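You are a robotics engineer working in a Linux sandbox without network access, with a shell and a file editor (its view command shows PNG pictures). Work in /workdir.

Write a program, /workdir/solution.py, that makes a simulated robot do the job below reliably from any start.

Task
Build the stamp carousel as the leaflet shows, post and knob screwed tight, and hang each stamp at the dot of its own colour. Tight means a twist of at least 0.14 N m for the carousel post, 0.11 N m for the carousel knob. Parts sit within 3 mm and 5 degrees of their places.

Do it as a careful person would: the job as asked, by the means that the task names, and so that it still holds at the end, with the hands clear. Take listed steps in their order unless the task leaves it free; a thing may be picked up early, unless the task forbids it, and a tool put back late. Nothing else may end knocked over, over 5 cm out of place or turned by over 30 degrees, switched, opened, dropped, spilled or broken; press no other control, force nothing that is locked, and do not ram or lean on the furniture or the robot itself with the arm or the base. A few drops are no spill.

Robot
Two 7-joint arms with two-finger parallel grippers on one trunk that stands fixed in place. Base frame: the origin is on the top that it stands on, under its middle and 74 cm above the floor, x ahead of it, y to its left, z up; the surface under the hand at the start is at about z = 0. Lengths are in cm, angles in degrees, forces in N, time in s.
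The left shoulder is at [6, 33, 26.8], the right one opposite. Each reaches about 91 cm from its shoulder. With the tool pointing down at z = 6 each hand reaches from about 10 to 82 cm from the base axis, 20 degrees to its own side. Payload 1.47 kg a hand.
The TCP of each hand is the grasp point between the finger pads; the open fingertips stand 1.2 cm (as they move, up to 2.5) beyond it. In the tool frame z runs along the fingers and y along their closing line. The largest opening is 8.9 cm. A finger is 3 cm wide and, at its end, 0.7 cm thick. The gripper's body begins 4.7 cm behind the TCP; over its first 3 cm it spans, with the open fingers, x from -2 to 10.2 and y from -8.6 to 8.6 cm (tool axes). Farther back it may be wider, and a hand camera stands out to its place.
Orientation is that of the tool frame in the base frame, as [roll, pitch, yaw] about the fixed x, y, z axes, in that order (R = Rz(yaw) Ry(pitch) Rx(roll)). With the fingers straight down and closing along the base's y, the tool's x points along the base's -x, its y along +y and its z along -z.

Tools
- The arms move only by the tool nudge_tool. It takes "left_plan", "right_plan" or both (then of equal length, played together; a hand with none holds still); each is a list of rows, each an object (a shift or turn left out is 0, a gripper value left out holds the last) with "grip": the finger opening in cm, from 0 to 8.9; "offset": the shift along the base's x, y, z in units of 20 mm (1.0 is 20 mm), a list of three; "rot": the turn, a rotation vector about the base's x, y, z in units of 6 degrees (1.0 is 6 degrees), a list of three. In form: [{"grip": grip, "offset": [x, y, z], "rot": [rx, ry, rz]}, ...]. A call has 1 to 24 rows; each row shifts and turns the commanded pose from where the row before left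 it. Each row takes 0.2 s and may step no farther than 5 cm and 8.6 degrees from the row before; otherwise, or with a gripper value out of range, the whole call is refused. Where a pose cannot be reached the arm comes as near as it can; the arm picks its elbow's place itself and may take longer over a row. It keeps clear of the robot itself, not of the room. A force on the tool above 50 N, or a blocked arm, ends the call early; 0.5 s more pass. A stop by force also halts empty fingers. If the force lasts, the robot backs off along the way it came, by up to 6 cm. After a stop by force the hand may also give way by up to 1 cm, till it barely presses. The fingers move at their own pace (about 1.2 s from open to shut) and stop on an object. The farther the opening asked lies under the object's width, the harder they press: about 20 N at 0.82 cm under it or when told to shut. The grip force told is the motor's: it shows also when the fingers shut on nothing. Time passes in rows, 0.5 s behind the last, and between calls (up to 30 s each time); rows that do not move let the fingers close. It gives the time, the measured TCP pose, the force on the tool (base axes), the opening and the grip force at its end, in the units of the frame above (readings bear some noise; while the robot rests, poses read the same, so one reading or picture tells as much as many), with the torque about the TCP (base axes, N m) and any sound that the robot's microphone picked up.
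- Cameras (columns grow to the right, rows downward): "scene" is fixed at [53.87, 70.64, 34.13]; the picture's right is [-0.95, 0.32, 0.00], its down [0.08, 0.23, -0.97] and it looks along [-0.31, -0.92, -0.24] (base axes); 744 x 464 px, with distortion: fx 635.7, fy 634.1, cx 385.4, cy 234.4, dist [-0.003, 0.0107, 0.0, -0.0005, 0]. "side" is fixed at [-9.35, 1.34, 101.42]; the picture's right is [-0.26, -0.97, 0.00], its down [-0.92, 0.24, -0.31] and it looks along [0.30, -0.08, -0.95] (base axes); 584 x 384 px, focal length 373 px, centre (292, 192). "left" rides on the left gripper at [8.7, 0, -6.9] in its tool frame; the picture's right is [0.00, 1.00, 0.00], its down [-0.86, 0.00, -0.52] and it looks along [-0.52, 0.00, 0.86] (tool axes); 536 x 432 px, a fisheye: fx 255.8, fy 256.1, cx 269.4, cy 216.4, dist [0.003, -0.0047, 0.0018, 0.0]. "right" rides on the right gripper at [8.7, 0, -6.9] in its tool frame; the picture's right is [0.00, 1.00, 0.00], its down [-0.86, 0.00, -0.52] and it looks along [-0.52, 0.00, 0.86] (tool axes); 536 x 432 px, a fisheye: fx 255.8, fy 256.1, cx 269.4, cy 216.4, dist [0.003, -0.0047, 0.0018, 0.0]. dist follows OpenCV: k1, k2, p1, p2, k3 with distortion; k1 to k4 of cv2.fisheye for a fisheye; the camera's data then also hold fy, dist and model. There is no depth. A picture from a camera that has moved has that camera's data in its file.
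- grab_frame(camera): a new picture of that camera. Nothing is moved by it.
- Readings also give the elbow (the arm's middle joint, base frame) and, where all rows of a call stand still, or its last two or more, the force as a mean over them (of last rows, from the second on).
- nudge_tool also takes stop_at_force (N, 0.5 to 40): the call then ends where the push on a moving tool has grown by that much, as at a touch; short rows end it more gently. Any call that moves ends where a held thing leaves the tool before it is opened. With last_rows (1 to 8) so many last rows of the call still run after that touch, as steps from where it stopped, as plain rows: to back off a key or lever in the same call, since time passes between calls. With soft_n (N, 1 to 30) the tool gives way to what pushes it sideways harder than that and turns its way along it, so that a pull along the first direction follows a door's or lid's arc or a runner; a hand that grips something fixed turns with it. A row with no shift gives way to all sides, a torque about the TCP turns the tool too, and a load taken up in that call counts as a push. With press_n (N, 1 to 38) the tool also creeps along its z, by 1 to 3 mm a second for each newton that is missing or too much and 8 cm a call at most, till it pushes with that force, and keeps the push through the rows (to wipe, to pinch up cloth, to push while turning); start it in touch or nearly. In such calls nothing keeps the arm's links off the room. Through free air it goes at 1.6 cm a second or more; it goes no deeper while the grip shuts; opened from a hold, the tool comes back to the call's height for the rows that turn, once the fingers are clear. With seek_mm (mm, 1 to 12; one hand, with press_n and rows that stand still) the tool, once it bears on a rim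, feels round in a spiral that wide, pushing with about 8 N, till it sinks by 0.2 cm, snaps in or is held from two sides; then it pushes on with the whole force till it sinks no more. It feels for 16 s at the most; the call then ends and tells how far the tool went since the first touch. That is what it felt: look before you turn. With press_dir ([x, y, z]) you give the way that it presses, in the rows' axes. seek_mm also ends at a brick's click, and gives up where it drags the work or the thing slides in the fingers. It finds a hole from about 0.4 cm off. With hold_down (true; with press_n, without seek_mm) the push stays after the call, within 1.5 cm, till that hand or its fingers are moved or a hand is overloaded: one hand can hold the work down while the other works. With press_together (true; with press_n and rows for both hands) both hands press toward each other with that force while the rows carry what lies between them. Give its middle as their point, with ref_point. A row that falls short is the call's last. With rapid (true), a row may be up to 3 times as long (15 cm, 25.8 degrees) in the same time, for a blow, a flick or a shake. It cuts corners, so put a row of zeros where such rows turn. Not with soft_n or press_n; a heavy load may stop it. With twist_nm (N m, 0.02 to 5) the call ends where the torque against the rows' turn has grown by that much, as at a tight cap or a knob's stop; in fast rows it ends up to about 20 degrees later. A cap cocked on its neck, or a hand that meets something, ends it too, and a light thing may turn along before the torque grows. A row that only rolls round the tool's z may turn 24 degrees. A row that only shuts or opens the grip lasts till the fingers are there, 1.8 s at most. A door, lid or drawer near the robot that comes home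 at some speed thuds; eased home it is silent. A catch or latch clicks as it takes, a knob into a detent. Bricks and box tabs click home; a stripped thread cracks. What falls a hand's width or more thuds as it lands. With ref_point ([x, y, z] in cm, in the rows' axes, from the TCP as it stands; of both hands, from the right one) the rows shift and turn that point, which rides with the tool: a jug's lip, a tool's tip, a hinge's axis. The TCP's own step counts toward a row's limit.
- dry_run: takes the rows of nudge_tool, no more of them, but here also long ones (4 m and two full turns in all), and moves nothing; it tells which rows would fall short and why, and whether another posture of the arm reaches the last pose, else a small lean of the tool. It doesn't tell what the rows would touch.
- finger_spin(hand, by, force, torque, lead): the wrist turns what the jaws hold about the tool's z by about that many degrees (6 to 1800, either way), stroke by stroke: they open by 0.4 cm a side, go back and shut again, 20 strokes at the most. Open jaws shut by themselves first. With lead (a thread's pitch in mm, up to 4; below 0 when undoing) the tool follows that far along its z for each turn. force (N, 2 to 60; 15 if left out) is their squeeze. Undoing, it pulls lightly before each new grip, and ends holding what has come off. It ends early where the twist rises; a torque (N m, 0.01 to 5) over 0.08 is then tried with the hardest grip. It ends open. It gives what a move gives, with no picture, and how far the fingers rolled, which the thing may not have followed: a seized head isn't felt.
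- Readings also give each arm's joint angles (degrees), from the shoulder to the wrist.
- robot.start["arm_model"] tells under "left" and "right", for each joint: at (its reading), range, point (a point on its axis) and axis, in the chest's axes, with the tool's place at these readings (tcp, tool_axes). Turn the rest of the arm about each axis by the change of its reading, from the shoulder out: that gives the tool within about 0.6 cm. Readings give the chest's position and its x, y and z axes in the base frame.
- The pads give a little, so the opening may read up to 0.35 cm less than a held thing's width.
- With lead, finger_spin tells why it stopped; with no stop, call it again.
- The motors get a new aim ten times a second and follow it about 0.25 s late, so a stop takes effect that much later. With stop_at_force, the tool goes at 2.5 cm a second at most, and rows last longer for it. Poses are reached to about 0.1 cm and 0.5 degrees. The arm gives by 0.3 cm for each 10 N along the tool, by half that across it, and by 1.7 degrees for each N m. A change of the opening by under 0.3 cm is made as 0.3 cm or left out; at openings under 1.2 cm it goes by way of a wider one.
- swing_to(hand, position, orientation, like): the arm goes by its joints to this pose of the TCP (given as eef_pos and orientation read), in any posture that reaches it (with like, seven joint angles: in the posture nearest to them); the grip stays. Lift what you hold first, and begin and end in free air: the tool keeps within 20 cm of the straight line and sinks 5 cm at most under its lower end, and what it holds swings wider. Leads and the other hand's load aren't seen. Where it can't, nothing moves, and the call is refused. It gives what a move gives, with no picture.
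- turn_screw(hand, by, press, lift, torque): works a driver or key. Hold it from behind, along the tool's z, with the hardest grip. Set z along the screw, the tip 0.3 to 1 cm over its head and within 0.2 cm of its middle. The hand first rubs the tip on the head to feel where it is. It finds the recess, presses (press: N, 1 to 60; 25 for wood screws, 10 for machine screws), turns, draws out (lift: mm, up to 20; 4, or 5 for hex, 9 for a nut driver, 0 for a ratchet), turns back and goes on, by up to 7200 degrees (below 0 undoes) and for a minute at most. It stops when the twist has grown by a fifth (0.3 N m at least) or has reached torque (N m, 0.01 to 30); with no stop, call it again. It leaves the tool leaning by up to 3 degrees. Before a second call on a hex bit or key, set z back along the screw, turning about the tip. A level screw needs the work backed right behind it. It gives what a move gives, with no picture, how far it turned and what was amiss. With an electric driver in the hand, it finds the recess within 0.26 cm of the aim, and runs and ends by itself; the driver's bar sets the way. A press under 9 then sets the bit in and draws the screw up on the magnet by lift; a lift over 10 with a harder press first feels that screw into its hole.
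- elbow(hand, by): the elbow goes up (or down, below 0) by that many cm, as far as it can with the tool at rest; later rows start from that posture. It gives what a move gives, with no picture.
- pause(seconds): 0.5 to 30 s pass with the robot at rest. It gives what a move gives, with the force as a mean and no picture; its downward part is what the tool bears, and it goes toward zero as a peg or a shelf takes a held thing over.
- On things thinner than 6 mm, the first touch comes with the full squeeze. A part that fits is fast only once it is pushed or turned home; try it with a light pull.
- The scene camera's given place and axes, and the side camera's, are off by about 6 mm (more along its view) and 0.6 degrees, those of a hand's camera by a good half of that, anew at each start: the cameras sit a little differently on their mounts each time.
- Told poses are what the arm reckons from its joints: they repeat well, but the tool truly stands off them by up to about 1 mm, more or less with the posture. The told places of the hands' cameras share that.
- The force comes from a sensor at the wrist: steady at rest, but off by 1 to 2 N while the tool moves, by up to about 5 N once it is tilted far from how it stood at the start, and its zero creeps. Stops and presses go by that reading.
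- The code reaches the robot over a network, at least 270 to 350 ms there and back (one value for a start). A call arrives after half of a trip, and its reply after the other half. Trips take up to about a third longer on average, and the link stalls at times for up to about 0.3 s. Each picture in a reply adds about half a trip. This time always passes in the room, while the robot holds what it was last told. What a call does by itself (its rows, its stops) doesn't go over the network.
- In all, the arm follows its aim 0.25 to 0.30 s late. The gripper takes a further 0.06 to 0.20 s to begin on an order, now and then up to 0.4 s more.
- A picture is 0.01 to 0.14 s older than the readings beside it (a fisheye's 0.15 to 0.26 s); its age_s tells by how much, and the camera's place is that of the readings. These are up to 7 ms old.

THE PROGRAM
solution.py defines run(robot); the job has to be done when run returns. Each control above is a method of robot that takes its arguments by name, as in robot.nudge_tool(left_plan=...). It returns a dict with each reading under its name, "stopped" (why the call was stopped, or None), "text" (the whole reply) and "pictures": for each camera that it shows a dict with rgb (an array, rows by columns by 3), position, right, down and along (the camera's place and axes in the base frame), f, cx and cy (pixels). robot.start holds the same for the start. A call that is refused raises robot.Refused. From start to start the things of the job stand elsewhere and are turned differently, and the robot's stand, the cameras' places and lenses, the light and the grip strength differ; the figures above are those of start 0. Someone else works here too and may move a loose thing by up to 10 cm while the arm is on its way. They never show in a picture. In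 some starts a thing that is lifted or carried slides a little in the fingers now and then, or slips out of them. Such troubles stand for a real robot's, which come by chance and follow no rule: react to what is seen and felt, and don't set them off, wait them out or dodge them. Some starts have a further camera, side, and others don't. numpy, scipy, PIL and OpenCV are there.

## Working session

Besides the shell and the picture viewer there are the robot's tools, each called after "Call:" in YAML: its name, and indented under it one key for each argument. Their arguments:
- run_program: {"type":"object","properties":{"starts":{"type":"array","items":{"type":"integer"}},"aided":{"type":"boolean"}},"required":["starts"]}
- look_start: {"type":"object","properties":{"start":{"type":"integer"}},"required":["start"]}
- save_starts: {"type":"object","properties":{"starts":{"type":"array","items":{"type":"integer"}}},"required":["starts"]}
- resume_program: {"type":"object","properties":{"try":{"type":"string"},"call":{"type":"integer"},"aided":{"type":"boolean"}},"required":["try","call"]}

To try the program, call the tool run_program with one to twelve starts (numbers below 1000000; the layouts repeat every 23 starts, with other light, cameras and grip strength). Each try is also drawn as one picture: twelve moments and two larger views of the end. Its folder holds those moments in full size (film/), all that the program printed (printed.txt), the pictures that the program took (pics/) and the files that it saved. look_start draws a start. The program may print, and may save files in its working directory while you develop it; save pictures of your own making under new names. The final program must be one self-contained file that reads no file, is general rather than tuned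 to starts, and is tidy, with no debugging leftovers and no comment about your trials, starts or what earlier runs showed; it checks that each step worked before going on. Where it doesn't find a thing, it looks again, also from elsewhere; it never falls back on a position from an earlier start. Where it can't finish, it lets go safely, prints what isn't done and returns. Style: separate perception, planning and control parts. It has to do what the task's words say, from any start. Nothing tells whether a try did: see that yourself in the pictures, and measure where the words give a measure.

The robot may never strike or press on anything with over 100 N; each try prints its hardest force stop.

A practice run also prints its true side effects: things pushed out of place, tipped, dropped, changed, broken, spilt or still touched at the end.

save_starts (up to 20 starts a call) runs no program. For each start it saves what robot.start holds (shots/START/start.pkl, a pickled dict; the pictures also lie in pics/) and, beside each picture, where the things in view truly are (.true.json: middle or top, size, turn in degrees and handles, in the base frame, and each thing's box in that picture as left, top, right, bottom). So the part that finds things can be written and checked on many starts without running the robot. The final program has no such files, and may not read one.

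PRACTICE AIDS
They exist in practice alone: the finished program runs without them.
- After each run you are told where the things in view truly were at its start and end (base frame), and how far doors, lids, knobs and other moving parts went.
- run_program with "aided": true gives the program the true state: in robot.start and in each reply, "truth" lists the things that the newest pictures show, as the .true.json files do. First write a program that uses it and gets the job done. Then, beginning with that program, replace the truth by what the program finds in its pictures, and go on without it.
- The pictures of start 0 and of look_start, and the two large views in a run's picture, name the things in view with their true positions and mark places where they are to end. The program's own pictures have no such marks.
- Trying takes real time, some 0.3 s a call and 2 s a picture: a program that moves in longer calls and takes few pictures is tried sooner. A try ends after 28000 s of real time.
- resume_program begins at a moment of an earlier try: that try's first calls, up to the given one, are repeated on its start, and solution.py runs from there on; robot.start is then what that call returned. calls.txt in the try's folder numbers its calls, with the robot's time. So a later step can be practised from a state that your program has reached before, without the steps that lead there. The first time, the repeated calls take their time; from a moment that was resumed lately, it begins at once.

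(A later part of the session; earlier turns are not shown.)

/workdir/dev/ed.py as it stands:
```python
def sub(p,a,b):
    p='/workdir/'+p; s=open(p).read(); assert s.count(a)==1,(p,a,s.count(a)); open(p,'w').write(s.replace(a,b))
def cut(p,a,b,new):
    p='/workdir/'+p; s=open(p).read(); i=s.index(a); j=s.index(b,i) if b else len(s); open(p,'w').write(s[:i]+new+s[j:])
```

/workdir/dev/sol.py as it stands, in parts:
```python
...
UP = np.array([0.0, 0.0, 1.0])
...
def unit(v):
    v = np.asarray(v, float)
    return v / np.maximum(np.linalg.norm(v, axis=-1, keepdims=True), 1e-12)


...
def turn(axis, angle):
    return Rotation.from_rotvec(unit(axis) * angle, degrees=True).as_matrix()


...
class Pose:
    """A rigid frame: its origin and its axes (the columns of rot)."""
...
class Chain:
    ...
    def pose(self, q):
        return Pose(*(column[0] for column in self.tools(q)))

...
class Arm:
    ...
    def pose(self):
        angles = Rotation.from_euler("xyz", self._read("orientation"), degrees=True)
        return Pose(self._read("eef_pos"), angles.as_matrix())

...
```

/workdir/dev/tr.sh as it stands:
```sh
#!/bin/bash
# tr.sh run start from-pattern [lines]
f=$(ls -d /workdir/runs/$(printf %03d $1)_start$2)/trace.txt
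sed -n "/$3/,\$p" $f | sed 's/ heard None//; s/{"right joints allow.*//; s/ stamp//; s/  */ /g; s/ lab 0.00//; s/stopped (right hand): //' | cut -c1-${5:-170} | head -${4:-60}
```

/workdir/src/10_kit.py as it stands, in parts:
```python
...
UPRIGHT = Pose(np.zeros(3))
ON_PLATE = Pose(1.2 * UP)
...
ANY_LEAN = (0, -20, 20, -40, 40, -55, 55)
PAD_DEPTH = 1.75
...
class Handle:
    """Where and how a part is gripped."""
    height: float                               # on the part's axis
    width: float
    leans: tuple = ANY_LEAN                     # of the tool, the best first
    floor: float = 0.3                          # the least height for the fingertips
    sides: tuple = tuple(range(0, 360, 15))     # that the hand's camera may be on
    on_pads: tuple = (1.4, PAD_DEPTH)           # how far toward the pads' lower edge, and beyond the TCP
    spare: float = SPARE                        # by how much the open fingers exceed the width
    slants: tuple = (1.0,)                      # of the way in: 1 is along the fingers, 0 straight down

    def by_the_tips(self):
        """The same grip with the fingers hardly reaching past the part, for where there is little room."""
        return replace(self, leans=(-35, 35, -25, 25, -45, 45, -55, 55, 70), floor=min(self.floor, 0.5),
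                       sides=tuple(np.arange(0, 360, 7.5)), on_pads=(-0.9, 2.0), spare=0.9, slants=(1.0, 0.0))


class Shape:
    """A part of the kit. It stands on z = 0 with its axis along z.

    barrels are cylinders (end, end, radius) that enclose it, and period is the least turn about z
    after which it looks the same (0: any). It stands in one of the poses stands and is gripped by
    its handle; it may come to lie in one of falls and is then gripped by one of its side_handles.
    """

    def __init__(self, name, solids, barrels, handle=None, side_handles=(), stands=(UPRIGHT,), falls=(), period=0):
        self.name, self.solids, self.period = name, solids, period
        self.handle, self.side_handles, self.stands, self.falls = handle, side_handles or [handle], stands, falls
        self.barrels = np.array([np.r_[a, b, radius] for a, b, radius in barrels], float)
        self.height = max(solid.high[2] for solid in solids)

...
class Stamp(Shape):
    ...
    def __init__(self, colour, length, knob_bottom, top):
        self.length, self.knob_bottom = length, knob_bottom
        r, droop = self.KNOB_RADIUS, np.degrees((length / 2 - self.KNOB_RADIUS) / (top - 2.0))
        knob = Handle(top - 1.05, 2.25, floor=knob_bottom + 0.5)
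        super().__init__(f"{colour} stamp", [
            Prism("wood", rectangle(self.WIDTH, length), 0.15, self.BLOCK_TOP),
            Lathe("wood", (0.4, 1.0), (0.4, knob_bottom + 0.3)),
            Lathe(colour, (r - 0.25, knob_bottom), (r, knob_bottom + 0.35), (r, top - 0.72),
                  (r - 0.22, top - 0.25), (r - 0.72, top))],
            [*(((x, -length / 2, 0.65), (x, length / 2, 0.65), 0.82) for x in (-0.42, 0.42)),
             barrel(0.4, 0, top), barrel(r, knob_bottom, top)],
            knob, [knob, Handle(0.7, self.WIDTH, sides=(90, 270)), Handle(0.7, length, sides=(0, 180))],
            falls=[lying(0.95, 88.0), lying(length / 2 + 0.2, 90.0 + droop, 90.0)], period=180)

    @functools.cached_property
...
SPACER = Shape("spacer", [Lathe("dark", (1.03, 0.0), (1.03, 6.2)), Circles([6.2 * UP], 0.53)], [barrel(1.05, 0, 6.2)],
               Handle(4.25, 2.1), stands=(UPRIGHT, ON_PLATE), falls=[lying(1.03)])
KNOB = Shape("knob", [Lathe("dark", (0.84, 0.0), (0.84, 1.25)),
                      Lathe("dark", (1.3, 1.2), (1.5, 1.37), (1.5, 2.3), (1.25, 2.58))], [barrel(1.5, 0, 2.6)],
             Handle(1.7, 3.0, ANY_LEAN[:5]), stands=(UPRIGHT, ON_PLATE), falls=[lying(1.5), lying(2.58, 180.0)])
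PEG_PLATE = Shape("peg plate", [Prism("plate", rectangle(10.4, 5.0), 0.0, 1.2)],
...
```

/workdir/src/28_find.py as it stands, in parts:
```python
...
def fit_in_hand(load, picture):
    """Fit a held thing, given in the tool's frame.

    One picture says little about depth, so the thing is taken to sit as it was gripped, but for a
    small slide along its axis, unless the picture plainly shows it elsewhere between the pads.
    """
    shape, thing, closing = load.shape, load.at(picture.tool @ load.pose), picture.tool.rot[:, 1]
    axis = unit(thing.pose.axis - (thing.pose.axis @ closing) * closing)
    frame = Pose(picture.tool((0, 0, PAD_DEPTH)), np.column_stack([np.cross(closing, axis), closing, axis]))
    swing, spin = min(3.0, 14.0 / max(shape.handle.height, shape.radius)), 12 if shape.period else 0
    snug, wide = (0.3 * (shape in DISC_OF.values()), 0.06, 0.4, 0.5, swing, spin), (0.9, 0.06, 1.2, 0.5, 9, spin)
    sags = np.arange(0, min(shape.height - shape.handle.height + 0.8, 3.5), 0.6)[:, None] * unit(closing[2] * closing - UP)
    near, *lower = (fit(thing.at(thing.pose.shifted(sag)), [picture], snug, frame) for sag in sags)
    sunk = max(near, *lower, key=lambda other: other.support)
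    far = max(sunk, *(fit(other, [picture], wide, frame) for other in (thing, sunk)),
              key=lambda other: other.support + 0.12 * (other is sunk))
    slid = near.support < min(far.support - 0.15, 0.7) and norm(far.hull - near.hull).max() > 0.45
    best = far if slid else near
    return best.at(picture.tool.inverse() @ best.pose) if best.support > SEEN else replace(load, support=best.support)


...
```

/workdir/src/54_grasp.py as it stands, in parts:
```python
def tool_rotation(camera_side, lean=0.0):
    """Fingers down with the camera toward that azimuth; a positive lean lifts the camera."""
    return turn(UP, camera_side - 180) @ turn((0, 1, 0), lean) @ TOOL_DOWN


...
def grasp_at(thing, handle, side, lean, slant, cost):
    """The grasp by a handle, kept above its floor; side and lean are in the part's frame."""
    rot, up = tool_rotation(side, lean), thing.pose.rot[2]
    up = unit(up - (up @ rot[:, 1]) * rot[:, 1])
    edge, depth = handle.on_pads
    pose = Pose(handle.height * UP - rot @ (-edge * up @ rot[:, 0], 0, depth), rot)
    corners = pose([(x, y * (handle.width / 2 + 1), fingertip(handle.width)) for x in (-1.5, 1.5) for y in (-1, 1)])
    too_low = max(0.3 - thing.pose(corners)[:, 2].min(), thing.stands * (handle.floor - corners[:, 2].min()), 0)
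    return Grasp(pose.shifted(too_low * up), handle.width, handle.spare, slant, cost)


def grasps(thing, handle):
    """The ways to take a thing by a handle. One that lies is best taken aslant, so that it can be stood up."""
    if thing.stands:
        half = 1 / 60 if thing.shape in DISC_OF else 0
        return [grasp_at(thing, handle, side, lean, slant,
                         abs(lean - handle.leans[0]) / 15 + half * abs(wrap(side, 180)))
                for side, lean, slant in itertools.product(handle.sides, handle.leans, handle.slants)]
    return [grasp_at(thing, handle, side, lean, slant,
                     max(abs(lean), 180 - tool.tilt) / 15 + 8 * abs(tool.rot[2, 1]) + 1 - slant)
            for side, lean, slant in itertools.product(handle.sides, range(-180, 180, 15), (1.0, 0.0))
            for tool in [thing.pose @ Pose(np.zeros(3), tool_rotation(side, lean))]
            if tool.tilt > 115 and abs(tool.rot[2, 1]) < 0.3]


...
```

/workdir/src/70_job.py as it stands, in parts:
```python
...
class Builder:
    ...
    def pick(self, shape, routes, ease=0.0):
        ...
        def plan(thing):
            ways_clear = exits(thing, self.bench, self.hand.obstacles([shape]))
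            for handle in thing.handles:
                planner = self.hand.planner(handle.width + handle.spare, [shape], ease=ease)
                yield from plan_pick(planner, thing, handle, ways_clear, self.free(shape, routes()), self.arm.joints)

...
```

Call:
run_program:
  starts: [38,41,45,46,47,48,49,50,51,52]
  aided: true

```text
start 38: the program ran to its end; ended at 1018 s after 440 calls; force stops 0; side effects: none; picture: runs/036_start38/film.png
truly, at the start (base frame, cm): carousel foot middle [29.5, -51.0, 1.4], turned -93.0 degrees; spacer tube middle [39.7, -47.1, 3.1], turned 118.0 degrees; large fork disc middle [40.4, -26.7, 1.1], turned -92.0 degrees; black knob stamp middle [22.1, -29.4, 3.4], turned -54.0 degrees; yellow knob stamp middle [16.9, -16.1, 3.4], turned 126.0 degrees; blue knob stamp middle [27.5, -61.9, 3.4], turned 41.0 degrees; orange knob stamp middle [8.1, -46.7, 3.4], turned 57.0 degrees; white knob stamp middle [9.4, -76.6, 3.4], turned 112.0 degrees; green knob stamp middle [27.5, -70.2, 3.4], turned 45.0 degrees; purple knob stamp middle [12.6, -55.7, 3.4], turned 57.0 degrees; red knob stamp middle [25.3, -18.3, 3.4], turned -97.0 degrees; small fork disc middle [39.7, -65.7, 1.1], turned 173.0 degrees; pink knob stamp middle [10.3, -67.4, 3.1], turned -116.0 degrees; teal knob stamp middle [19.1, -50.2, 3.1], turned -37.0 degrees; brown knob stamp middle [26.3, -85.5, 3.1], turned 8.0 degrees; grey knob stamp middle [15.7, -25.1, 3.1], turned -23.0 degrees
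truly, at the end (base frame, cm): carousel foot middle [29.5, -51.0, 1.4], turned -93.0 degrees; spacer tube middle [34.0, -77.5, 3.1], turned 117.0 degrees; large fork disc middle [29.5, -51.0, 8.7], turned -100.0 degrees; black knob stamp middle [23.2, -49.9, 6.7], turned -98.0 degrees; yellow knob stamp middle [24.3, -54.7, 6.7], turned -55.0 degrees; blue knob stamp middle [28.4, -57.4, 6.7], turned -10.0 degrees; orange knob stamp middle [10.4, -39.5, 1.1], turned -36.0 degrees; white knob stamp middle [36.0, -52.1, 6.7], turned 80.0 degrees; green knob stamp middle [34.9, -47.2, 6.7], turned 125.0 degrees; purple knob stamp middle [30.6, -44.5, 6.7], turned 170.0 degrees; red knob stamp middle [25.8, -45.7, 6.7], turned -146.0 degrees; small fork disc middle [39.7, -65.7, 1.1], turned 173.0 degrees; pink knob stamp middle [10.3, -67.4, 3.1], turned -116.0 degrees; teal knob stamp middle [22.0, -77.4, 3.1], turned -45.0 degrees; brown knob stamp middle [26.3, -85.5, 3.1], turned 8.0 degrees; grey knob stamp middle [17.9, -69.5, 3.1], turned -46.0 degrees
Trying to hang the orange stamp: the part slipped out of the fingers.
Trying to hang the orange stamp: the orange stamp can't be moved to a free spot.
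Stopping: not all stamps would go to their places.
Not done: spacer not in place, small disc not in place, knob not in place, orange stamp not in place, teal stamp not in place, brown stamp not in place, grey stamp not in place, pink stamp not in place, knob not tight.

start 41: the program ran to its end; ended at 1559 s after 642 calls; force stops 0; side effects: none; picture: runs/036_start41/film.png
truly, at the start (base frame, cm): carousel foot middle [30.3, -2.1, 1.4], turned -86.0 degrees; spacer tube middle [16.3, 8.9, 3.1], turned 79.0 degrees; large fork disc middle [37.7, 15.8, 1.1], turned -86.0 degrees; black knob stamp middle [25.1, 20.7, 3.4], turned -64.0 degrees; yellow knob stamp middle [6.2, 14.6, 3.4], turned -47.0 degrees; blue knob stamp middle [24.7, -16.6, 3.4], turned 8.0 degrees; orange knob stamp middle [21.0, 8.2, 3.4], turned 127.0 degrees; white knob stamp middle [21.5, -27.9, 3.4], turned -7.0 degrees; green knob stamp middle [31.1, -12.2, 3.4], turned 44.0 degrees; purple knob stamp middle [12.3, -9.2, 3.4], turned 142.0 degrees; red knob stamp middle [31.5, 27.4, 3.4], turned 174.0 degrees; small fork disc middle [49.0, -27.8, 1.1], turned 57.0 degrees; pink knob stamp middle [4.8, -13.7, 3.1], turned -60.0 degrees; teal knob stamp middle [26.3, 10.0, 3.1], turned 138.0 degrees; brown knob stamp middle [22.8, -22.8, 3.1], turned -116.0 degrees; grey knob stamp middle [9.7, 5.8, 3.1], turned -113.0 degrees
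truly, at the end (base frame, cm): carousel foot middle [30.2, -2.1, 1.4], turned -86.0 degrees; spacer tube middle [30.3, -2.1, 12.9], turned 75.0 degrees; large fork disc middle [30.2, -2.2, 8.7], turned -106.0 degrees; black knob stamp middle [24.0, -0.4, 6.7], turned -107.0 degrees; yellow knob stamp middle [24.6, -5.3, 6.7], turned -61.0 degrees; blue knob stamp middle [28.3, -8.4, 6.7], turned -16.0 degrees; orange knob stamp middle [33.3, -7.9, 6.7], turned 28.0 degrees; white knob stamp middle [36.4, -4.0, 6.7], turned 73.0 degrees; green knob stamp middle [35.9, 0.9, 6.7], turned 118.0 degrees; purple knob stamp middle [32.0, 4.2, 6.7], turned 164.0 degrees; red knob stamp middle [27.0, 3.6, 6.7], turned -148.0 degrees; small fork disc middle [30.3, -2.2, 17.1], turned -106.0 degrees; pink knob stamp middle [26.0, -1.0, 15.4], turned -107.0 degrees; teal knob stamp middle [28.9, -6.5, 15.4], turned -17.0 degrees; brown knob stamp middle [34.5, -3.3, 15.4], turned 72.0 degrees; grey knob stamp middle [31.6, 2.3, 15.4], turned 163.0 degrees
Trying to make room round the foot: the fingers did not find the knob.
Trying to hang the yellow stamp: a move ended early: it fell short.
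Trying to hang the grey stamp: the part slipped out of the fingers.
The carousel is built and all stamps hang.

start 45: the program ran to its end; ended at 1284 s after 530 calls; force stops 0; side effects: none; picture: runs/036_start45/film.png
truly, at the start (base frame, cm): carousel foot middle [31.1, -7.9, 1.4], turned -87.0 degrees; spacer tube middle [23.0, -35.5, 3.1], turned -128.0 degrees; large fork disc middle [38.2, 11.7, 1.1], turned -86.0 degrees; black knob stamp middle [25.8, 10.4, 3.4], turned -176.0 degrees; yellow knob stamp middle [14.3, 15.5, 3.4], turned -163.0 degrees; blue knob stamp middle [30.7, -20.3, 3.4], turned 166.0 degrees; orange knob stamp middle [19.5, 5.1, 3.4], turned -148.0 degrees; white knob stamp middle [29.0, -29.4, 3.4], turned -96.0 degrees; green knob stamp middle [30.6, -36.2, 3.4], turned 60.0 degrees; purple knob stamp middle [14.1, -20.3, 3.4], turned 58.0 degrees; red knob stamp middle [16.7, 21.3, 3.4], turned -89.0 degrees; small fork disc middle [41.1, -37.8, 1.1], turned 86.0 degrees; pink knob stamp middle [22.5, -30.2, 3.1], turned -164.0 degrees; teal knob stamp middle [26.7, 1.1, 3.1], turned -89.0 degrees; brown knob stamp middle [30.6, -41.7, 3.1], turned 0.0 degrees; grey knob stamp middle [20.7, 15.0, 3.1], turned -42.0 degrees
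truly, at the end (base frame, cm): carousel foot middle [31.1, -8.0, 1.4], turned -90.0 degrees; spacer tube middle [31.1, -8.1, 12.9], turned -169.0 degrees; large fork disc middle [31.1, -8.0, 8.7], turned -102.0 degrees; black knob stamp middle [24.7, -6.7, 6.7], turned -104.0 degrees; yellow knob stamp middle [25.7, -11.6, 6.7], turned -58.0 degrees; blue knob stamp middle [29.7, -14.4, 6.7], turned -13.0 degrees; orange knob stamp middle [34.5, -13.5, 6.7], turned 33.0 degrees; white knob stamp middle [37.4, -9.5, 6.7], turned 76.0 degrees; green knob stamp middle [36.7, -4.6, 6.7], turned 122.0 degrees; purple knob stamp middle [32.5, -1.7, 6.7], turned 167.0 degrees; red knob stamp middle [27.6, -2.6, 6.7], turned -148.0 degrees; small fork disc middle [31.1, -8.0, 17.1], turned -104.0 degrees; pink knob stamp middle [26.7, -6.9, 15.4], turned -104.0 degrees; teal knob stamp middle [30.1, -12.3, 15.4], turned -14.0 degrees; brown knob stamp middle [35.5, -9.2, 15.4], turned 77.0 degrees; grey knob stamp middle [32.3, -3.6, 15.4], turned 166.0 degrees
The carousel is built and all stamps hang.

start 46: the program ran to its end; ended at 1587 s after 637 calls; force stops 0; side effects: none; picture: runs/036_start46/film.png
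truly, at the start (base frame, cm): carousel foot middle [36.2, -13.7, 1.4], turned -167.0 degrees; spacer tube middle [50.0, -21.6, 3.1], turned 51.0 degrees; large fork disc middle [42.9, 8.7, 1.1], turned -83.0 degrees; black knob stamp middle [30.0, 7.7, 3.4], turned 59.0 degrees; yellow knob stamp middle [15.8, 18.9, 3.4], turned -64.0 degrees; blue knob stamp middle [35.1, -25.2, 3.4], turned -2.0 degrees; orange knob stamp middle [21.8, 1.6, 3.4], turned -119.0 degrees; white knob stamp middle [20.0, -36.1, 3.4], turned -61.0 degrees; green knob stamp middle [41.0, -28.3, 3.4], turned -12.0 degrees; purple knob stamp middle [21.3, -21.3, 3.4], turned -135.0 degrees; red knob stamp middle [29.3, 16.4, 3.4], turned 70.0 degrees; small fork disc middle [43.5, -39.8, 1.1], turned -89.0 degrees; pink knob stamp middle [27.0, -35.1, 3.1], turned 7.0 degrees; teal knob stamp middle [19.0, -4.3, 3.1], turned 63.0 degrees; brown knob stamp middle [27.7, -40.1, 3.1], turned -174.0 degrees; grey knob stamp middle [8.2, 1.1, 3.1], turned -20.0 degrees
truly, at the end (base frame, cm): carousel foot middle [36.1, -13.7, 1.4], turned -167.0 degrees; spacer tube middle [36.2, -13.7, 12.9], turned 29.0 degrees; large fork disc middle [36.1, -13.7, 8.7], turned -44.0 degrees; black knob stamp middle [31.7, -18.3, 6.7], turned -44.0 degrees; yellow knob stamp middle [36.3, -20.1, 6.7], turned 1.0 degrees; blue knob stamp middle [40.9, -18.1, 6.7], turned 45.0 degrees; orange knob stamp middle [42.8, -13.6, 6.7], turned 90.0 degrees; white knob stamp middle [40.7, -9.0, 6.7], turned 136.0 degrees; green knob stamp middle [36.1, -7.1, 6.7], turned -178.0 degrees; purple knob stamp middle [31.5, -9.1, 6.7], turned -134.0 degrees; red knob stamp middle [29.7, -13.9, 6.7], turned -90.0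 degrees; small fork disc middle [36.2, -13.7, 17.1], turned -43.0 degrees; pink knob stamp middle [33.1, -17.0, 15.4], turned -43.0 degrees; teal knob stamp middle [39.5, -16.8, 15.4], turned 45.0 degrees; brown knob stamp middle [39.2, -10.2, 15.4], turned 136.0 degrees; grey knob stamp middle [32.9, -10.6, 15.4], turned -133.0 degrees
Trying to hang the red stamp: the part slipped out of the fingers.
Trying to hang the red stamp: the arm has no free way there.
Trying to put the small disc on: the part slipped out of the fingers.
Trying to hang the grey stamp: the arm has no free way there.
The carousel is built and all stamps hang.

start 47: the program ran to its end; ended at 1357 s after 577 calls; force stops 0; side effects: none; picture: runs/036_start47/film.png
truly, at the start (base frame, cm): carousel foot middle [31.1, -3.7, 1.4], turned -89.0 degrees; spacer tube middle [43.9, -8.7, 3.1], turned 58.0 degrees; large fork disc middle [40.5, 18.0, 1.1], turned -93.0 degrees; black knob stamp middle [27.9, 16.6, 3.4], turned -80.0 degrees; yellow knob stamp middle [16.9, 21.1, 3.4], turned 117.0 degrees; blue knob stamp middle [23.1, -15.9, 3.4], turned -93.0 degrees; orange knob stamp middle [14.7, -3.5, 3.4], turned -25.0 degrees; white knob stamp middle [6.5, -22.9, 3.4], turned 131.0 degrees; green knob stamp middle [29.0, -14.3, 3.4], turned -79.0 degrees; purple knob stamp middle [15.1, -10.8, 3.4], turned -44.0 degrees; red knob stamp middle [22.6, 24.9, 3.4], turned 76.0 degrees; small fork disc middle [44.6, -22.7, 1.1], turned 94.0 degrees; pink knob stamp middle [32.8, -20.5, 3.1], turned 123.0 degrees; teal knob stamp middle [17.6, 4.1, 3.1], turned -54.0 degrees; brown knob stamp middle [21.8, -29.2, 3.1], turned -129.0 degrees; grey knob stamp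 middle [9.7, 9.6, 3.1], turned -51.0 degrees
truly, at the end (base frame, cm): carousel foot middle [31.1, -3.7, 1.4], turned -92.0 degrees; spacer tube middle [31.1, -3.7, 12.9], turned 35.0 degrees; large fork disc middle [31.1, -3.7, 8.7], turned -122.0 degrees; black knob stamp middle [25.6, -0.2, 6.7], turned -122.0 degrees; yellow knob stamp middle [24.7, -5.1, 6.7], turned -78.0 degrees; blue knob stamp middle [27.7, -9.2, 6.7], turned -32.0 degrees; orange knob stamp middle [32.6, -10.0, 6.7], turned 13.0 degrees; white knob stamp middle [36.5, -7.1, 6.7], turned 60.0 degrees; green knob stamp middle [37.4, -2.3, 6.7], turned 103.0 degrees; purple knob stamp middle [34.5, 1.9, 6.7], turned 147.0 degrees; red knob stamp middle [29.6, 2.7, 6.7], turned -168.0 degrees; small fork disc middle [31.1, -3.7, 17.1], turned -122.0 degrees; pink knob stamp middle [27.3, -1.3, 15.4], turned -122.0 degrees; teal knob stamp middle [28.7, -7.5, 15.4], turned -33.0 degrees; brown knob stamp middle [34.9, -6.0, 15.4], turned 56.0 degrees; grey knob stamp middle [33.5, 0.2, 15.4], turned 148.0 degrees
Trying to put the small disc on: the part slipped out of the fingers.
The carousel is built and all stamps hang.

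start 48: the program ran to its end; ended at 1298 s after 555 calls; force stops 0; side effects: none; picture: runs/036_start48/film.png
truly, at the start (base frame, cm): carousel foot middle [32.8, -4.4, 1.4], turned -90.0 degrees; spacer tube middle [14.2, -14.6, 3.1], turned 59.0 degrees; large fork disc middle [40.4, 12.7, 1.1], turned -93.0 degrees; black knob stamp middle [25.2, 15.8, 3.4], turned 174.0 degrees; yellow knob stamp middle [18.9, 18.3, 3.4], turned -107.0 degrees; blue knob stamp middle [27.5, -17.7, 3.4], turned 95.0 degrees; orange knob stamp middle [8.9, 10.4, 3.4], turned -27.0 degrees; white knob stamp middle [25.5, -36.7, 3.4], turned 162.0 degrees; green knob stamp middle [19.8, -11.9, 3.4], turned -61.0 degrees; purple knob stamp middle [6.4, -13.9, 3.4], turned -131.0 degrees; red knob stamp middle [25.3, 22.7, 3.4], turned -116.0 degrees; small fork disc middle [38.8, -21.9, 1.1], turned -92.0 degrees; pink knob stamp middle [18.7, -25.4, 3.1], turned -69.0 degrees; teal knob stamp middle [27.1, 9.6, 3.1], turned -121.0 degrees; brown knob stamp middle [33.9, -33.5, 3.1], turned -78.0 degrees; grey knob stamp middle [5.2, 16.1, 3.1], turned -159.0 degrees
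truly, at the end (base frame, cm): carousel foot middle [32.8, -4.4, 1.4], turned -90.0 degrees; spacer tube middle [32.8, -4.5, 12.9], turned 83.0 degrees; large fork disc middle [32.8, -4.4, 8.7], turned -102.0 degrees; black knob stamp middle [26.3, -2.9, 6.7], turned -102.0 degrees; yellow knob stamp middle [27.3, -7.8, 6.7], turned -58.0 degrees; blue knob stamp middle [31.4, -10.7, 6.7], turned -13.0 degrees; orange knob stamp middle [36.3, -9.8, 6.7], turned 32.0 degrees; white knob stamp middle [39.2, -5.7, 6.7], turned 77.0 degrees; green knob stamp middle [38.2, -0.9, 6.7], turned 123.0 degrees; purple knob stamp middle [34.2, 2.0, 6.7], turned 168.0 degrees; red knob stamp middle [29.3, 1.0, 6.7], turned -147.0 degrees; small fork disc middle [32.8, -4.4, 17.1], turned -102.0 degrees; pink knob stamp middle [28.4, -3.5, 15.4], turned -102.0 degrees; teal knob stamp middle [31.7, -8.7, 15.4], turned -12.0 degrees; brown knob stamp middle [37.1, -5.3, 15.4], turned 76.0 degrees; grey knob stamp middle [33.7, 0.0, 15.4], turned 167.0 degrees
The carousel is built and all stamps hang.

start 49: the program ran to its end; ended at 1551 s after 668 calls; force stops 0; side effects: none; picture: runs/036_start49/film.png
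truly, at the start (base frame, cm): carousel foot middle [33.7, -24.8, 1.4], turned -95.0 degrees; spacer tube middle [45.3, -28.1, 4.3], turned -122.0 degrees; large fork disc middle [43.4, -5.6, 1.1], turned -91.0 degrees; black knob stamp middle [26.1, -4.4, 3.4], turned -16.0 degrees; yellow knob stamp middle [14.4, 3.9, 3.4], turned 28.0 degrees; blue knob stamp middle [28.8, -35.9, 3.4], turned -87.0 degrees; orange knob stamp middle [17.3, -18.9, 3.4], turned 129.0 degrees; green knob stamp middle [21.2, -42.9, 3.4], turned -76.0 degrees; purple knob stamp middle [21.1, -35.4, 3.4], turned 32.0 degrees; red knob stamp middle [23.7, 5.3, 3.4], turned 114.0 degrees; small fork disc middle [44.3, -42.2, 1.1], turned -111.0 degrees; pink knob stamp middle [24.1, -54.0, 3.1], turned 72.0 degrees; teal knob stamp middle [26.7, -14.1, 3.1], turned -103.0 degrees; brown knob stamp middle [29.0, -43.3, 3.1], turned 55.0 degrees; grey knob stamp middle [8.6, -20.7, 3.1], turned 148.0 degrees; carousel post middle [47.8, -23.7, 9.9], turned 82.0 degrees
truly, at the end (base frame, cm): carousel foot middle [33.7, -24.8, 1.4], turned -95.0 degrees; spacer tube middle [33.7, -24.7, 12.9], turned -112.0 degrees; large fork disc middle [33.7, -24.7, 8.7], turned -125.0 degrees; black knob stamp middle [28.4, -21.0, 6.7], turned -125.0 degrees; yellow knob stamp middle [27.3, -25.8, 6.7], turned -80.0 degrees; blue knob stamp middle [29.9, -30.0, 6.7], turned -35.0 degrees; orange knob stamp middle [34.8, -31.1, 6.7], turned 9.0 degrees; white knob stamp middle [39.0, -28.4, 6.7], turned 55.0 degrees; green knob stamp middle [40.2, -23.5, 6.7], turned 98.0 degrees; purple knob stamp middle [37.5, -19.3, 6.7], turned 145.0 degrees; red knob stamp middle [32.6, -18.3, 6.7], turned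 -170.0 degrees; small fork disc middle [33.7, -24.7, 17.1], turned -126.0 degrees; pink knob stamp middle [30.0, -22.0, 15.4], turned -126.0 degrees; teal knob stamp middle [31.1, -28.3, 15.4], turned -35.0 degrees; brown knob stamp middle [37.5, -27.3, 15.4], turned 54.0 degrees; grey knob stamp middle [36.2, -21.1, 15.4], turned 141.0 degrees
Trying to put the knob on: the fingers met something on their way to the knob.
The carousel is built and all stamps hang.

start 50: the program ran to its end; ended at 1336 s after 549 calls; force stops 0; side effects: none; picture: runs/036_start50/film.png
truly, at the start (base frame, cm): carousel foot middle [36.6, -21.4, 1.4], turned 12.0 degrees; spacer tube middle [17.5, -31.2, 3.1], turned 65.0 degrees; large fork disc middle [38.7, -0.2, 1.1], turned 179.0 degrees; black knob stamp middle [26.5, -1.7, 3.4], turned -72.0 degrees; yellow knob stamp middle [13.8, -0.6, 3.4], turned 74.0 degrees; blue knob stamp middle [26.9, -37.8, 3.4], turned -27.0 degrees; orange knob stamp middle [9.5, -13.8, 3.4], turned 153.0 degrees; white knob stamp middle [27.5, -57.3, 3.4], turned -77.0 degrees; green knob stamp middle [28.9, -44.1, 3.4], turned 163.0 degrees; purple knob stamp middle [15.2, -41.3, 3.4], turned -72.0 degrees; red knob stamp middle [24.4, 4.7, 3.4], turned -111.0 degrees; small fork disc middle [43.7, -36.9, 1.1], turned -92.0 degrees; pink knob stamp middle [26.9, -49.5, 3.1], turned -10.0 degrees; teal knob stamp middle [19.2, -13.9, 3.1], turned 159.0 degrees; brown knob stamp middle [42.0, -50.2, 3.1], turned -92.0 degrees; grey knob stamp middle [24.6, -10.5, 3.1], turned 115.0 degrees
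truly, at the end (base frame, cm): carousel foot middle [36.6, -21.3, 1.4], turned 9.0 degrees; spacer tube middle [36.6, -21.4, 12.9], turned 42.0 degrees; large fork disc middle [36.6, -21.4, 8.7], turned 137.0 degrees; black knob stamp middle [41.0, -16.8, 6.7], turned 137.0 degrees; yellow knob stamp middle [36.4, -14.9, 6.7], turned -179.0 degrees; blue knob stamp middle [31.9, -16.9, 6.7], turned -134.0 degrees; orange knob stamp middle [30.1, -21.6, 6.7], turned -87.0 degrees; white knob stamp middle [32.2, -26.1, 6.7], turned -43.0 degrees; green knob stamp middle [36.8, -27.9, 6.7], turned 1.0 degrees; purple knob stamp middle [41.4, -25.8, 6.7], turned 46.0 degrees; red knob stamp middle [43.0, -21.2, 6.7], turned 91.0 degrees; small fork disc middle [36.6, -21.4, 17.1], turned 137.0 degrees; pink knob stamp middle [39.7, -18.1, 15.4], turned 137.0 degrees; teal knob stamp middle [33.3, -18.2, 15.4], turned -133.0 degrees; brown knob stamp middle [33.6, -24.6, 15.4], turned -43.0 degrees; grey knob stamp middle [39.9, -24.5, 15.4], turned 46.0 degrees
Trying to hang the orange stamp: the orange stamp hangs off its place.
The carousel is built and all stamps hang.

start 51: the program ran to its end; ended at 1335 s after 561 calls; force stops 0; side effects: none; picture: runs/036_start51/film.png
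truly, at the start (base frame, cm): carousel foot middle [35.4, -10.0, 1.4], turned -102.0 degrees; spacer tube middle [46.0, -33.9, 3.1], turned -142.0 degrees; large fork disc middle [41.8, 10.8, 1.1], turned -95.0 degrees; black knob stamp middle [18.0, 3.6, 3.4], turned 9.0 degrees; yellow knob stamp middle [25.4, 11.1, 3.4], turned -150.0 degrees; blue knob stamp middle [22.7, -9.8, 3.4], turned -77.0 degrees; orange knob stamp middle [24.2, 0.9, 3.4], turned 177.0 degrees; white knob stamp middle [28.1, -44.0, 3.4], turned -156.0 degrees; green knob stamp middle [29.6, -27.6, 3.4], turned -94.0 degrees; purple knob stamp middle [22.2, -23.6, 3.4], turned -21.0 degrees; red knob stamp middle [19.2, 20.5, 3.4], turned 53.0 degrees; small fork disc middle [41.4, -24.8, 1.1], turned -90.0 degrees; pink knob stamp middle [28.6, -34.1, 3.1], turned -178.0 degrees; teal knob stamp middle [19.6, -4.3, 3.1], turned -16.0 degrees; brown knob stamp middle [22.5, -39.6, 3.1], turned -86.0 degrees; grey knob stamp middle [12.4, 7.1, 3.1], turned 162.0 degrees
truly, at the end (base frame, cm): carousel foot middle [35.3, -10.1, 1.4], turned -106.0 degrees; spacer tube middle [35.3, -10.1, 12.9], turned -145.0 degrees; large fork disc middle [35.3, -10.1, 8.7], turned -122.0 degrees; black knob stamp middle [29.8, -6.7, 6.7], turned -122.0 degrees; yellow knob stamp middle [28.9, -11.6, 6.7], turned -77.0 degrees; blue knob stamp middle [31.7, -15.6, 6.7], turned -33.0 degrees; orange knob stamp middle [36.8, -16.4, 6.7], turned 12.0 degrees; white knob stamp middle [40.8, -13.4, 6.7], turned 59.0 degrees; green knob stamp middle [41.6, -8.5, 6.7], turned 103.0 degrees; purple knob stamp middle [38.8, -4.6, 6.7], turned 147.0 degrees; red knob stamp middle [33.8, -3.7, 6.7],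 turned -166.0 degrees; small fork disc middle [35.3, -10.1, 17.1], turned -121.0 degrees; pink knob stamp middle [31.5, -7.7, 15.4], turned -122.0 degrees; teal knob stamp middle [33.0, -13.9, 15.4], turned -31.0 degrees; brown knob stamp middle [39.1, -12.4, 15.4], turned 62.0 degrees; grey knob stamp middle [37.7, -6.1, 15.4], turned 148.0 degrees
Trying to hang the grey stamp: the grey stamp hangs off its place.
The carousel is built and all stamps hang.

start 52: the program ran to its end; ended at 1350 s after 543 calls; force stops 0; side effects: none; picture: runs/036_start52/film.png
truly, at the start (base frame, cm): carousel foot middle [25.7, -4.2, 1.4], turned -70.0 degrees; spacer tube middle [38.3, 1.0, 3.1], turned -80.0 degrees; large fork disc middle [36.9, 16.8, 1.1], turned 3.0 degrees; black knob stamp middle [19.8, 8.0, 3.4], turned -85.0 degrees; yellow knob stamp middle [8.6, 17.7, 3.4], turned 81.0 degrees; blue knob stamp middle [24.0, -17.1, 3.4], turned 37.0 degrees; orange knob stamp middle [10.9, 6.1, 3.4], turned -47.0 degrees; white knob stamp middle [26.6, -39.6, 3.4], turned -179.0 degrees; green knob stamp middle [39.2, -11.5, 3.4], turned -100.0 degrees; purple knob stamp middle [8.6, -13.1, 3.4], turned -140.0 degrees; red knob stamp middle [16.5, 22.8, 3.4], turned 92.0 degrees; small fork disc middle [43.1, -24.2, 1.1], turned -36.0 degrees; pink knob stamp middle [27.7, -25.3, 3.1], turned -120.0 degrees; teal knob stamp middle [25.4, 7.4, 3.1], turned -88.0 degrees; brown knob stamp middle [13.7, -27.8, 3.1], turned -85.0 degrees; grey knob stamp middle [16.4, 17.1, 3.1], turned -113.0 degrees
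truly, at the end (base frame, cm): carousel foot middle [25.7, -4.3, 1.4], turned -72.0 degrees; spacer tube middle [25.8, -4.2, 12.9], turned -107.0 degrees; large fork disc middle [25.7, -4.3, 8.7], turned -8.0 degrees; black knob stamp middle [24.8, -10.8, 6.7], turned -9.0 degrees; yellow knob stamp middle [29.6, -9.5, 6.7], turned 37.0 degrees; blue knob stamp middle [32.1, -5.2, 6.7], turned 83.0 degrees; orange knob stamp middle [30.9, -0.4, 6.7], turned 127.0 degrees; white knob stamp middle [26.6, 2.1, 6.7], turned 171.0 degrees; green knob stamp middle [21.9, 0.9, 6.7], turned -143.0 degrees; purple knob stamp middle [19.3, -3.4, 6.7], turned -98.0 degrees; red knob stamp middle [20.5, -8.2, 6.7], turned -54.0 degrees; small fork disc middle [25.8, -4.2, 17.1], turned -7.0 degrees; pink knob stamp middle [25.2, -8.8, 15.4], turned -8.0 degrees; teal knob stamp middle [30.3, -4.8, 15.4], turned 83.0 degrees; brown knob stamp middle [26.4, 0.3, 15.4], turned 172.0 degrees; grey knob stamp middle [21.4, -3.7, 15.4], turned -98.0 degrees
Trying to hang the brown stamp: the arm has no free way there.
The carousel is built and all stamps hang.
```

```bash
cd /workdir; (cd dev; python3 judge.py 36); grep -h -B5 -A3 "straightened" runs/036*/trace.txt | sed 's/  */ /g' | cut -c1-150; dev/tr.sh 36 38 "hang the orange" 20 200; dev/tr.sh 36 41 "hang the yellow" 12 200
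```

```text
036_start38 30.58 pink  129 grey  discs -87 wrench ['0.096', '0.219'] ['rss 412'] spins [(497, 'ked for')] set()
036_start41 0.19 brown 3 red s discs 0 wrench ['0.158', '0.180', '0.217'] ['rss 408'] spins [(523, 'ked for'), (333, 'ked for')] set()
036_start45 0.20 green 2 white discs -2 wrench ['0.170', '0.215'] ['rss 405'] spins [(510, 'ked for'), (365, 'ked for')] set()
036_start46 0.22 brown 2 teal  discs 1 wrench ['0.169', '0.189'] ['rss 438'] spins [(730, ''), (680, 'ked for'), (349, 'ked for')] set()
036_start47 0.12 white 2 white discs 0 wrench ['0.153', '0.242'] ['rss 415'] spins [(530, 'ked for'), (346, 'ked for')] set()
036_start48 0.21 black 2 brown discs 0 wrench ['0.156', '0.095', '0.210'] ['rss 404'] spins [(513, 'ked for'), (339, 'ked for')] set()
036_start49 0.17 brown 3 grey  discs -1 wrench ['0.097', '0.185'] ['rss 415'] spins [(509, 'ked for'), (354, 'ked for')] set()
036_start50 0.16 black 1 blue  discs 0 wrench ['0.083', '0.186'] ['rss 405'] spins [(523, 'ked for'), (372, 'ked for')] set()
036_start51 0.16 grey  3 brown discs 1 wrench ['0.155', '0.151', '0.240'] ['rss 405'] spins [(529, 'ked for'), (388, 'ked for')] set()
036_start52 0.14 pink  1 blue  discs 1 wrench ['0.118', '0.207'] ['rss 404'] spins [(486, 'ked for'), (350, 'ked for')] set()
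[244] PRINT Trying to hang the orange stamp: the orange stamp hangs off its place.
[247] refit large disc True d [ 0.08 0.01 -0.07] yaw -0.1 tilt 0.2 sup 0.57 paint 1.02 lab 0.00
[247] mounted orange stamp True rel [ 0.25 -0.09 0.01] [0.85 0.2 0.63] sup 0.59 paint 1.05
[247] take orange stamp [ 29.89 -21.88 3.36] y-174.3 t1.0 side 15 lean 0 w 2.2 exit 1
[253] release orange stamp off [-0.02 0.02 -0.02] F [-0.2 0.3 0.6]
[254] straightened orange stamp True
[257] refit large disc True d [ 0.01 0.01 -0.03] yaw -1.4 tilt 0.2 sup 0.61 paint 1.01 lab 0.00
[257] mounted orange stamp True rel [-0.05 0.06 0. ] [ 1.29 -1.28 1.13] sup 0.65 paint 1.04
[257] ===== hang the red stamp cpu 65 clock 622.5
--
[467] PRINT Trying to hang the grey stamp: the grey stamp hangs off its place.
[471] refit small disc True d [ 0. 0. -0.04] yaw 0.2 tilt 0.5 sup 0.67 paint 0.81 lab 0.00
[471] mounted grey stamp True rel [0.25 0.01 0. ] [-0.53 -0.27 -1.12] sup 0.50 paint 1.05
[471] take grey stamp [37.82 -5.94 12.3 ] y57.5 t1.1 side 0 lean 0 w 2.2 exit 1
[477] release grey stamp off [0. 0.1 0.06] F [ 0.1 -0.6 0.8]
[478] straightened grey stamp True
[481] refit small disc True d [0. 0.02 0.01] yaw -0.3 tilt 0.0 sup 0.62 paint 0.90 lab 0.00
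[481] mounted grey stamp True rel [ 0.05 -0.02 0. ] [-0.47 -1.5 -0.53] sup 0.46 paint 1.04
[481] ===== hang the brown stamp cpu 86 clock 1188.8
[243] ===== hang the orange cpu 61 clock 596.8
[246] refit orange True d [-0.06 0.05 0. ] yaw 0.6 tilt 0.0 sup 0.68 paint 1.05 lab 1.01
[246] take orange [ 8.08 -46.68 0. ] y-32.2 t0.0 side -30 lean -20 w 2.2 exit 1
[251] ~ swing_to the held thing left the tool; the commanded pose heard thud [12.24, -50.09, 19.01] [-0.8, -0.4, 0.3] {'head pan, tilt': [-51.8, 61.0]}
[251] PRINT Trying to hang the orange: the part slipped out of the fingers.
[278] stock: missing [] lying ['orange'] changed [('orange stamp', '[ 8.58 -42.17 0.95] y-125.6 t88.0')] leaflet 50.0
[283] refit knob True d [-0.02 -0.01 -0. ] yaw 0.0 tilt 0.0 sup 0.92 paint 1.08
[283] take knob [ 21.35 -36.81 -0. ] y0.0 t0.0 side 30 lean -20 w 3.0 exit 1
[290] inhand knob d [0. 0.02 0. ] [-0.01 0.5 0. ] sup 0.69
[292] ~ nudge_tool stopped in row 23 (right hand): the force on the tool changed by as mu [36.14, -25.44, 3.46] [0.2, -0.3, 0.5] {'head pan, tilt': [-51.8, 61.0]}
[292] release knob off [ 0.01 -0.04 -0.04] F [ 0.2 -0.3 0.5]
[299] refit grey True d [-0.03 0.01 0. ] yaw 1.6 tilt 0.0 sup 0.60 paint 1.08 lab 0.62
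[299] take grey [ 15.76 -25.02 0. ] y-112.9 t0.0 side 0 lean 40 w 2.2 exit 1
[307] inhand grey d [ 0.01 0.03 -0.02] [ 0.24 -0.07 -0.36] sup 0.80
[309] ~ nudge_tool stopped in row 20 (right hand): the force on the tool changed by as mu [18.29, -69.18, 7.37] [0.1, 0.1, 0.6] {'head pan, tilt': [-51.8, 61.0]}
[309] release grey off [-0.06 0.06 0.07] F [0.1 0.1 0.6]
[311] work with left
[312] work with right
[313] PRINT Trying to hang the orange: the orange stamp can't be moved to a free spot.
[313] ===== hang the red cpu 113 clock 780.8
[333] ===== hang the yellow cpu 79 clock 797.9
[336] refit yellow True d [-0.04 -0.08 0. ] yaw 0.5 tilt 0.0 sup 0.69 paint 1.06 lab 0.83
[336] take yellow [ 6.28 14.56 0. ] y-136.5 t0.0 side 165 lean 0 w 2.2 exit 1
[338] PRINT Trying to hang the yellow: a move ended early: it fell short.
[343] refit yellow True d [0.04 0.02 0. ] yaw -0.2 tilt 0.0 sup 0.70 paint 1.08 lab 1.14
[343] take yellow [ 6.32 14.58 0. ] y-136.7 t0.0 side -165 lean 0 w 2.2 exit 1
[351] inhand yellow d [ 0. 0.01 -0.09] [ 0.01 -0.06 0.1 ] sup 0.67
[351] refit large disc True d [0.11 0. 0.08] yaw -0.1 tilt 0.3 sup 0.72 paint 1.03
[354] release yellow off [ 0.05 0.03 -0.01] F [ 0.1 -0.3 -0.4]
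[358] refit large disc True d [0.02 0.02 0.01] yaw -0.1 tilt 0.2 sup 0.75 paint 1.05
[358] mounted yellow True rel [-0.03 0.03 0. ] [-0.25 -0.11 -1.18] sup 0.83 paint 1.08
[358] ===== inspect the discs cpu 84 clock 844.9
```

```bash
cd /workdir/dev; cat > e.py <<'E'
from ed import *
sub('src/10_kit.py','''    slants: tuple = (1.0,)                      # of the way in: 1 is along the fingers, 0 straight down
''','''    slants: tuple = (1.0,)                      # of the way in: 1 is along the fingers, 0 straight down
    offset: Pose = UPRIGHT                      # of a grip that is not square on the axis
''')
sub('src/10_kit.py','''class Shape:
    """A part of the kit.''','''def endwise(length, *places):
    """Grips on a lying part that close along its axis over its lowest length, at these places beside the axis."""
    return [Handle(length / 2, length, sides=(0, 180), on_pads=(edge, PAD_DEPTH), spare=1.2,
                   offset=Pose(np.array([0, place, 0]), turn((1, 0, 0), 90))) for edge in (0, -0.9) for place in places]


class Shape:
    """A part of the kit.''')
cut('src/10_kit.py','''    its handle; it may come to lie''','        self.barrels =','''    its handle; it may come to lie in one of falls and is then gripped by one of its side_handles,
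    or, only to get it out of a corner, by one of its end_handles.
    """

    def __init__(self, name, solids, barrels, handle=None, side_handles=(), end_handles=(),
                 stands=(UPRIGHT,), falls=(), period=0):
        self.name, self.solids, self.period, self.stands, self.falls = name, solids, period, stands, falls
        self.handle, self.side_handles, self.end_handles = handle, side_handles or [handle], list(end_handles)
''')
sub('src/10_kit.py','''Handle(0.7, length, sides=(0, 180))],
''','''Handle(0.7, length, sides=(0, 180))],
            endwise(self.BLOCK_TOP, 2.05, -2.05),
''')
sub('src/10_kit.py','''Handle(4.25, 2.1), stands''','''Handle(4.25, 2.1), end_handles=endwise(6.2, 0), stands''')
sub('src/10_kit.py','''             Handle(1.7, 3.0, ANY_LEAN[:5]), stands=(UPRIGHT, ON_PLATE), falls=''','''             Handle(1.7, 3.0, ANY_LEAN[:5]), end_handles=endwise(2.58, 0),
             stands=(UPRIGHT, ON_PLATE), falls=''')
sub('src/54_grasp.py','rot, up = tool_rotation(side, lean), thing','rot, up = handle.offset.rot @ tool_rotation(side, lean), thing')
sub('src/54_grasp.py','Pose(handle.height * UP - rot','Pose(handle.offset.pos + handle.height * UP - rot')
sub('src/54_grasp.py','[thing.pose @ Pose(np.zeros(3), tool','[thing.pose @ handle.offset @ Pose(np.zeros(3), tool')
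sub('src/70_job.py','''            for handle in thing.handles:
                planner =''','''            for handle in thing.handles + (thing.shape.end_handles if ease and not thing.stands else []):
                planner =''')
sub('src/28_find.py','''    axis = unit(thing.pose.axis - (thing.pose.axis @ closing) * closing)
''','''    if abs(thing.pose.axis @ closing) > 0.9:
        return load
    axis = unit(thing.pose.axis - (thing.pose.axis @ closing) * closing)
''')
E
python3 e.py; cd ..; python3 dev/build.py dev/rec.py; cd dev; cat t_lie.py
```

```text
2605 lines
from t_plan import *
rng=np.random.default_rng(int(sys.argv[1]))
for a in sys.argv[2:]:
    n,s,call=map(int,a.split('/')); b=restore(log(n,s),call); B=b.bench
    for trial in range(3):
        sh=rng.choice([x for x in B.loose() if x in DISC_OF and DISC_OF[x] in B.mounted]); old=B.things[sh]
        for _ in range(100):
            t=Thing(sh,Pose.upright(*old.middle[:2],0,rng.uniform(0,360))@sh.falls[rng.integers(2)]@Pose.upright(0,0,yaw=180*rng.integers(2)))
            ob=b.hand.obstacles([sh])
            if min(ob.to_things(t.hull).min(),ob.to_room(t.hull).min(),ob.to_robot(t.hull).min())>0: break
        B.put(t); out=[]; t0=time.time()
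        for step in range(5):
            t=B.things[sh]; out.append('(%d,%d y%d t%d)'%(*t.middle[:2],t.pose.yaw,t.pose.tilt))
            ch=plan(b,sh,hanging_routes(B,sh),b.arm.joints)
            if ch: out.append('HUNG '+desc(ch[0][2])); break
            for ease,(rests,size) in itertools.product((0,.7),[([UPRIGHT],sh.radius),(sh.falls,sh.height/2+1)]):
                spots=free_spots(B,b.hand.obstacles([sh]),t.middle*(1,1,0),max(size,2.5),())
                if rests is sh.falls and not ease: spots=handy_spots(b.hand.planner(sh.handle.width+SPARE,[sh]),spots,b.arm.joints)
                R=b.free(sh,table_routes(spots,sh,rests)); ch=plan(b,sh,R,b.arm.joints,ease)
                if ch:
                    g=ch[0][2]; c=plan_place(b.hand.planner(g.opening,[sh],ease=.4),sh,g.pose.inverse(),R,ch[0][1])
                    out.append(desc(g)+' e%.1f'%ease); B.put(t.at(R[c[0][2]][-1])); break
            else: out.append('STUCK'); break
        print(a,sh.name[:5],' '.join(out),'%.0fs'%(time.time()-t0),flush=True); B.put(old)
```

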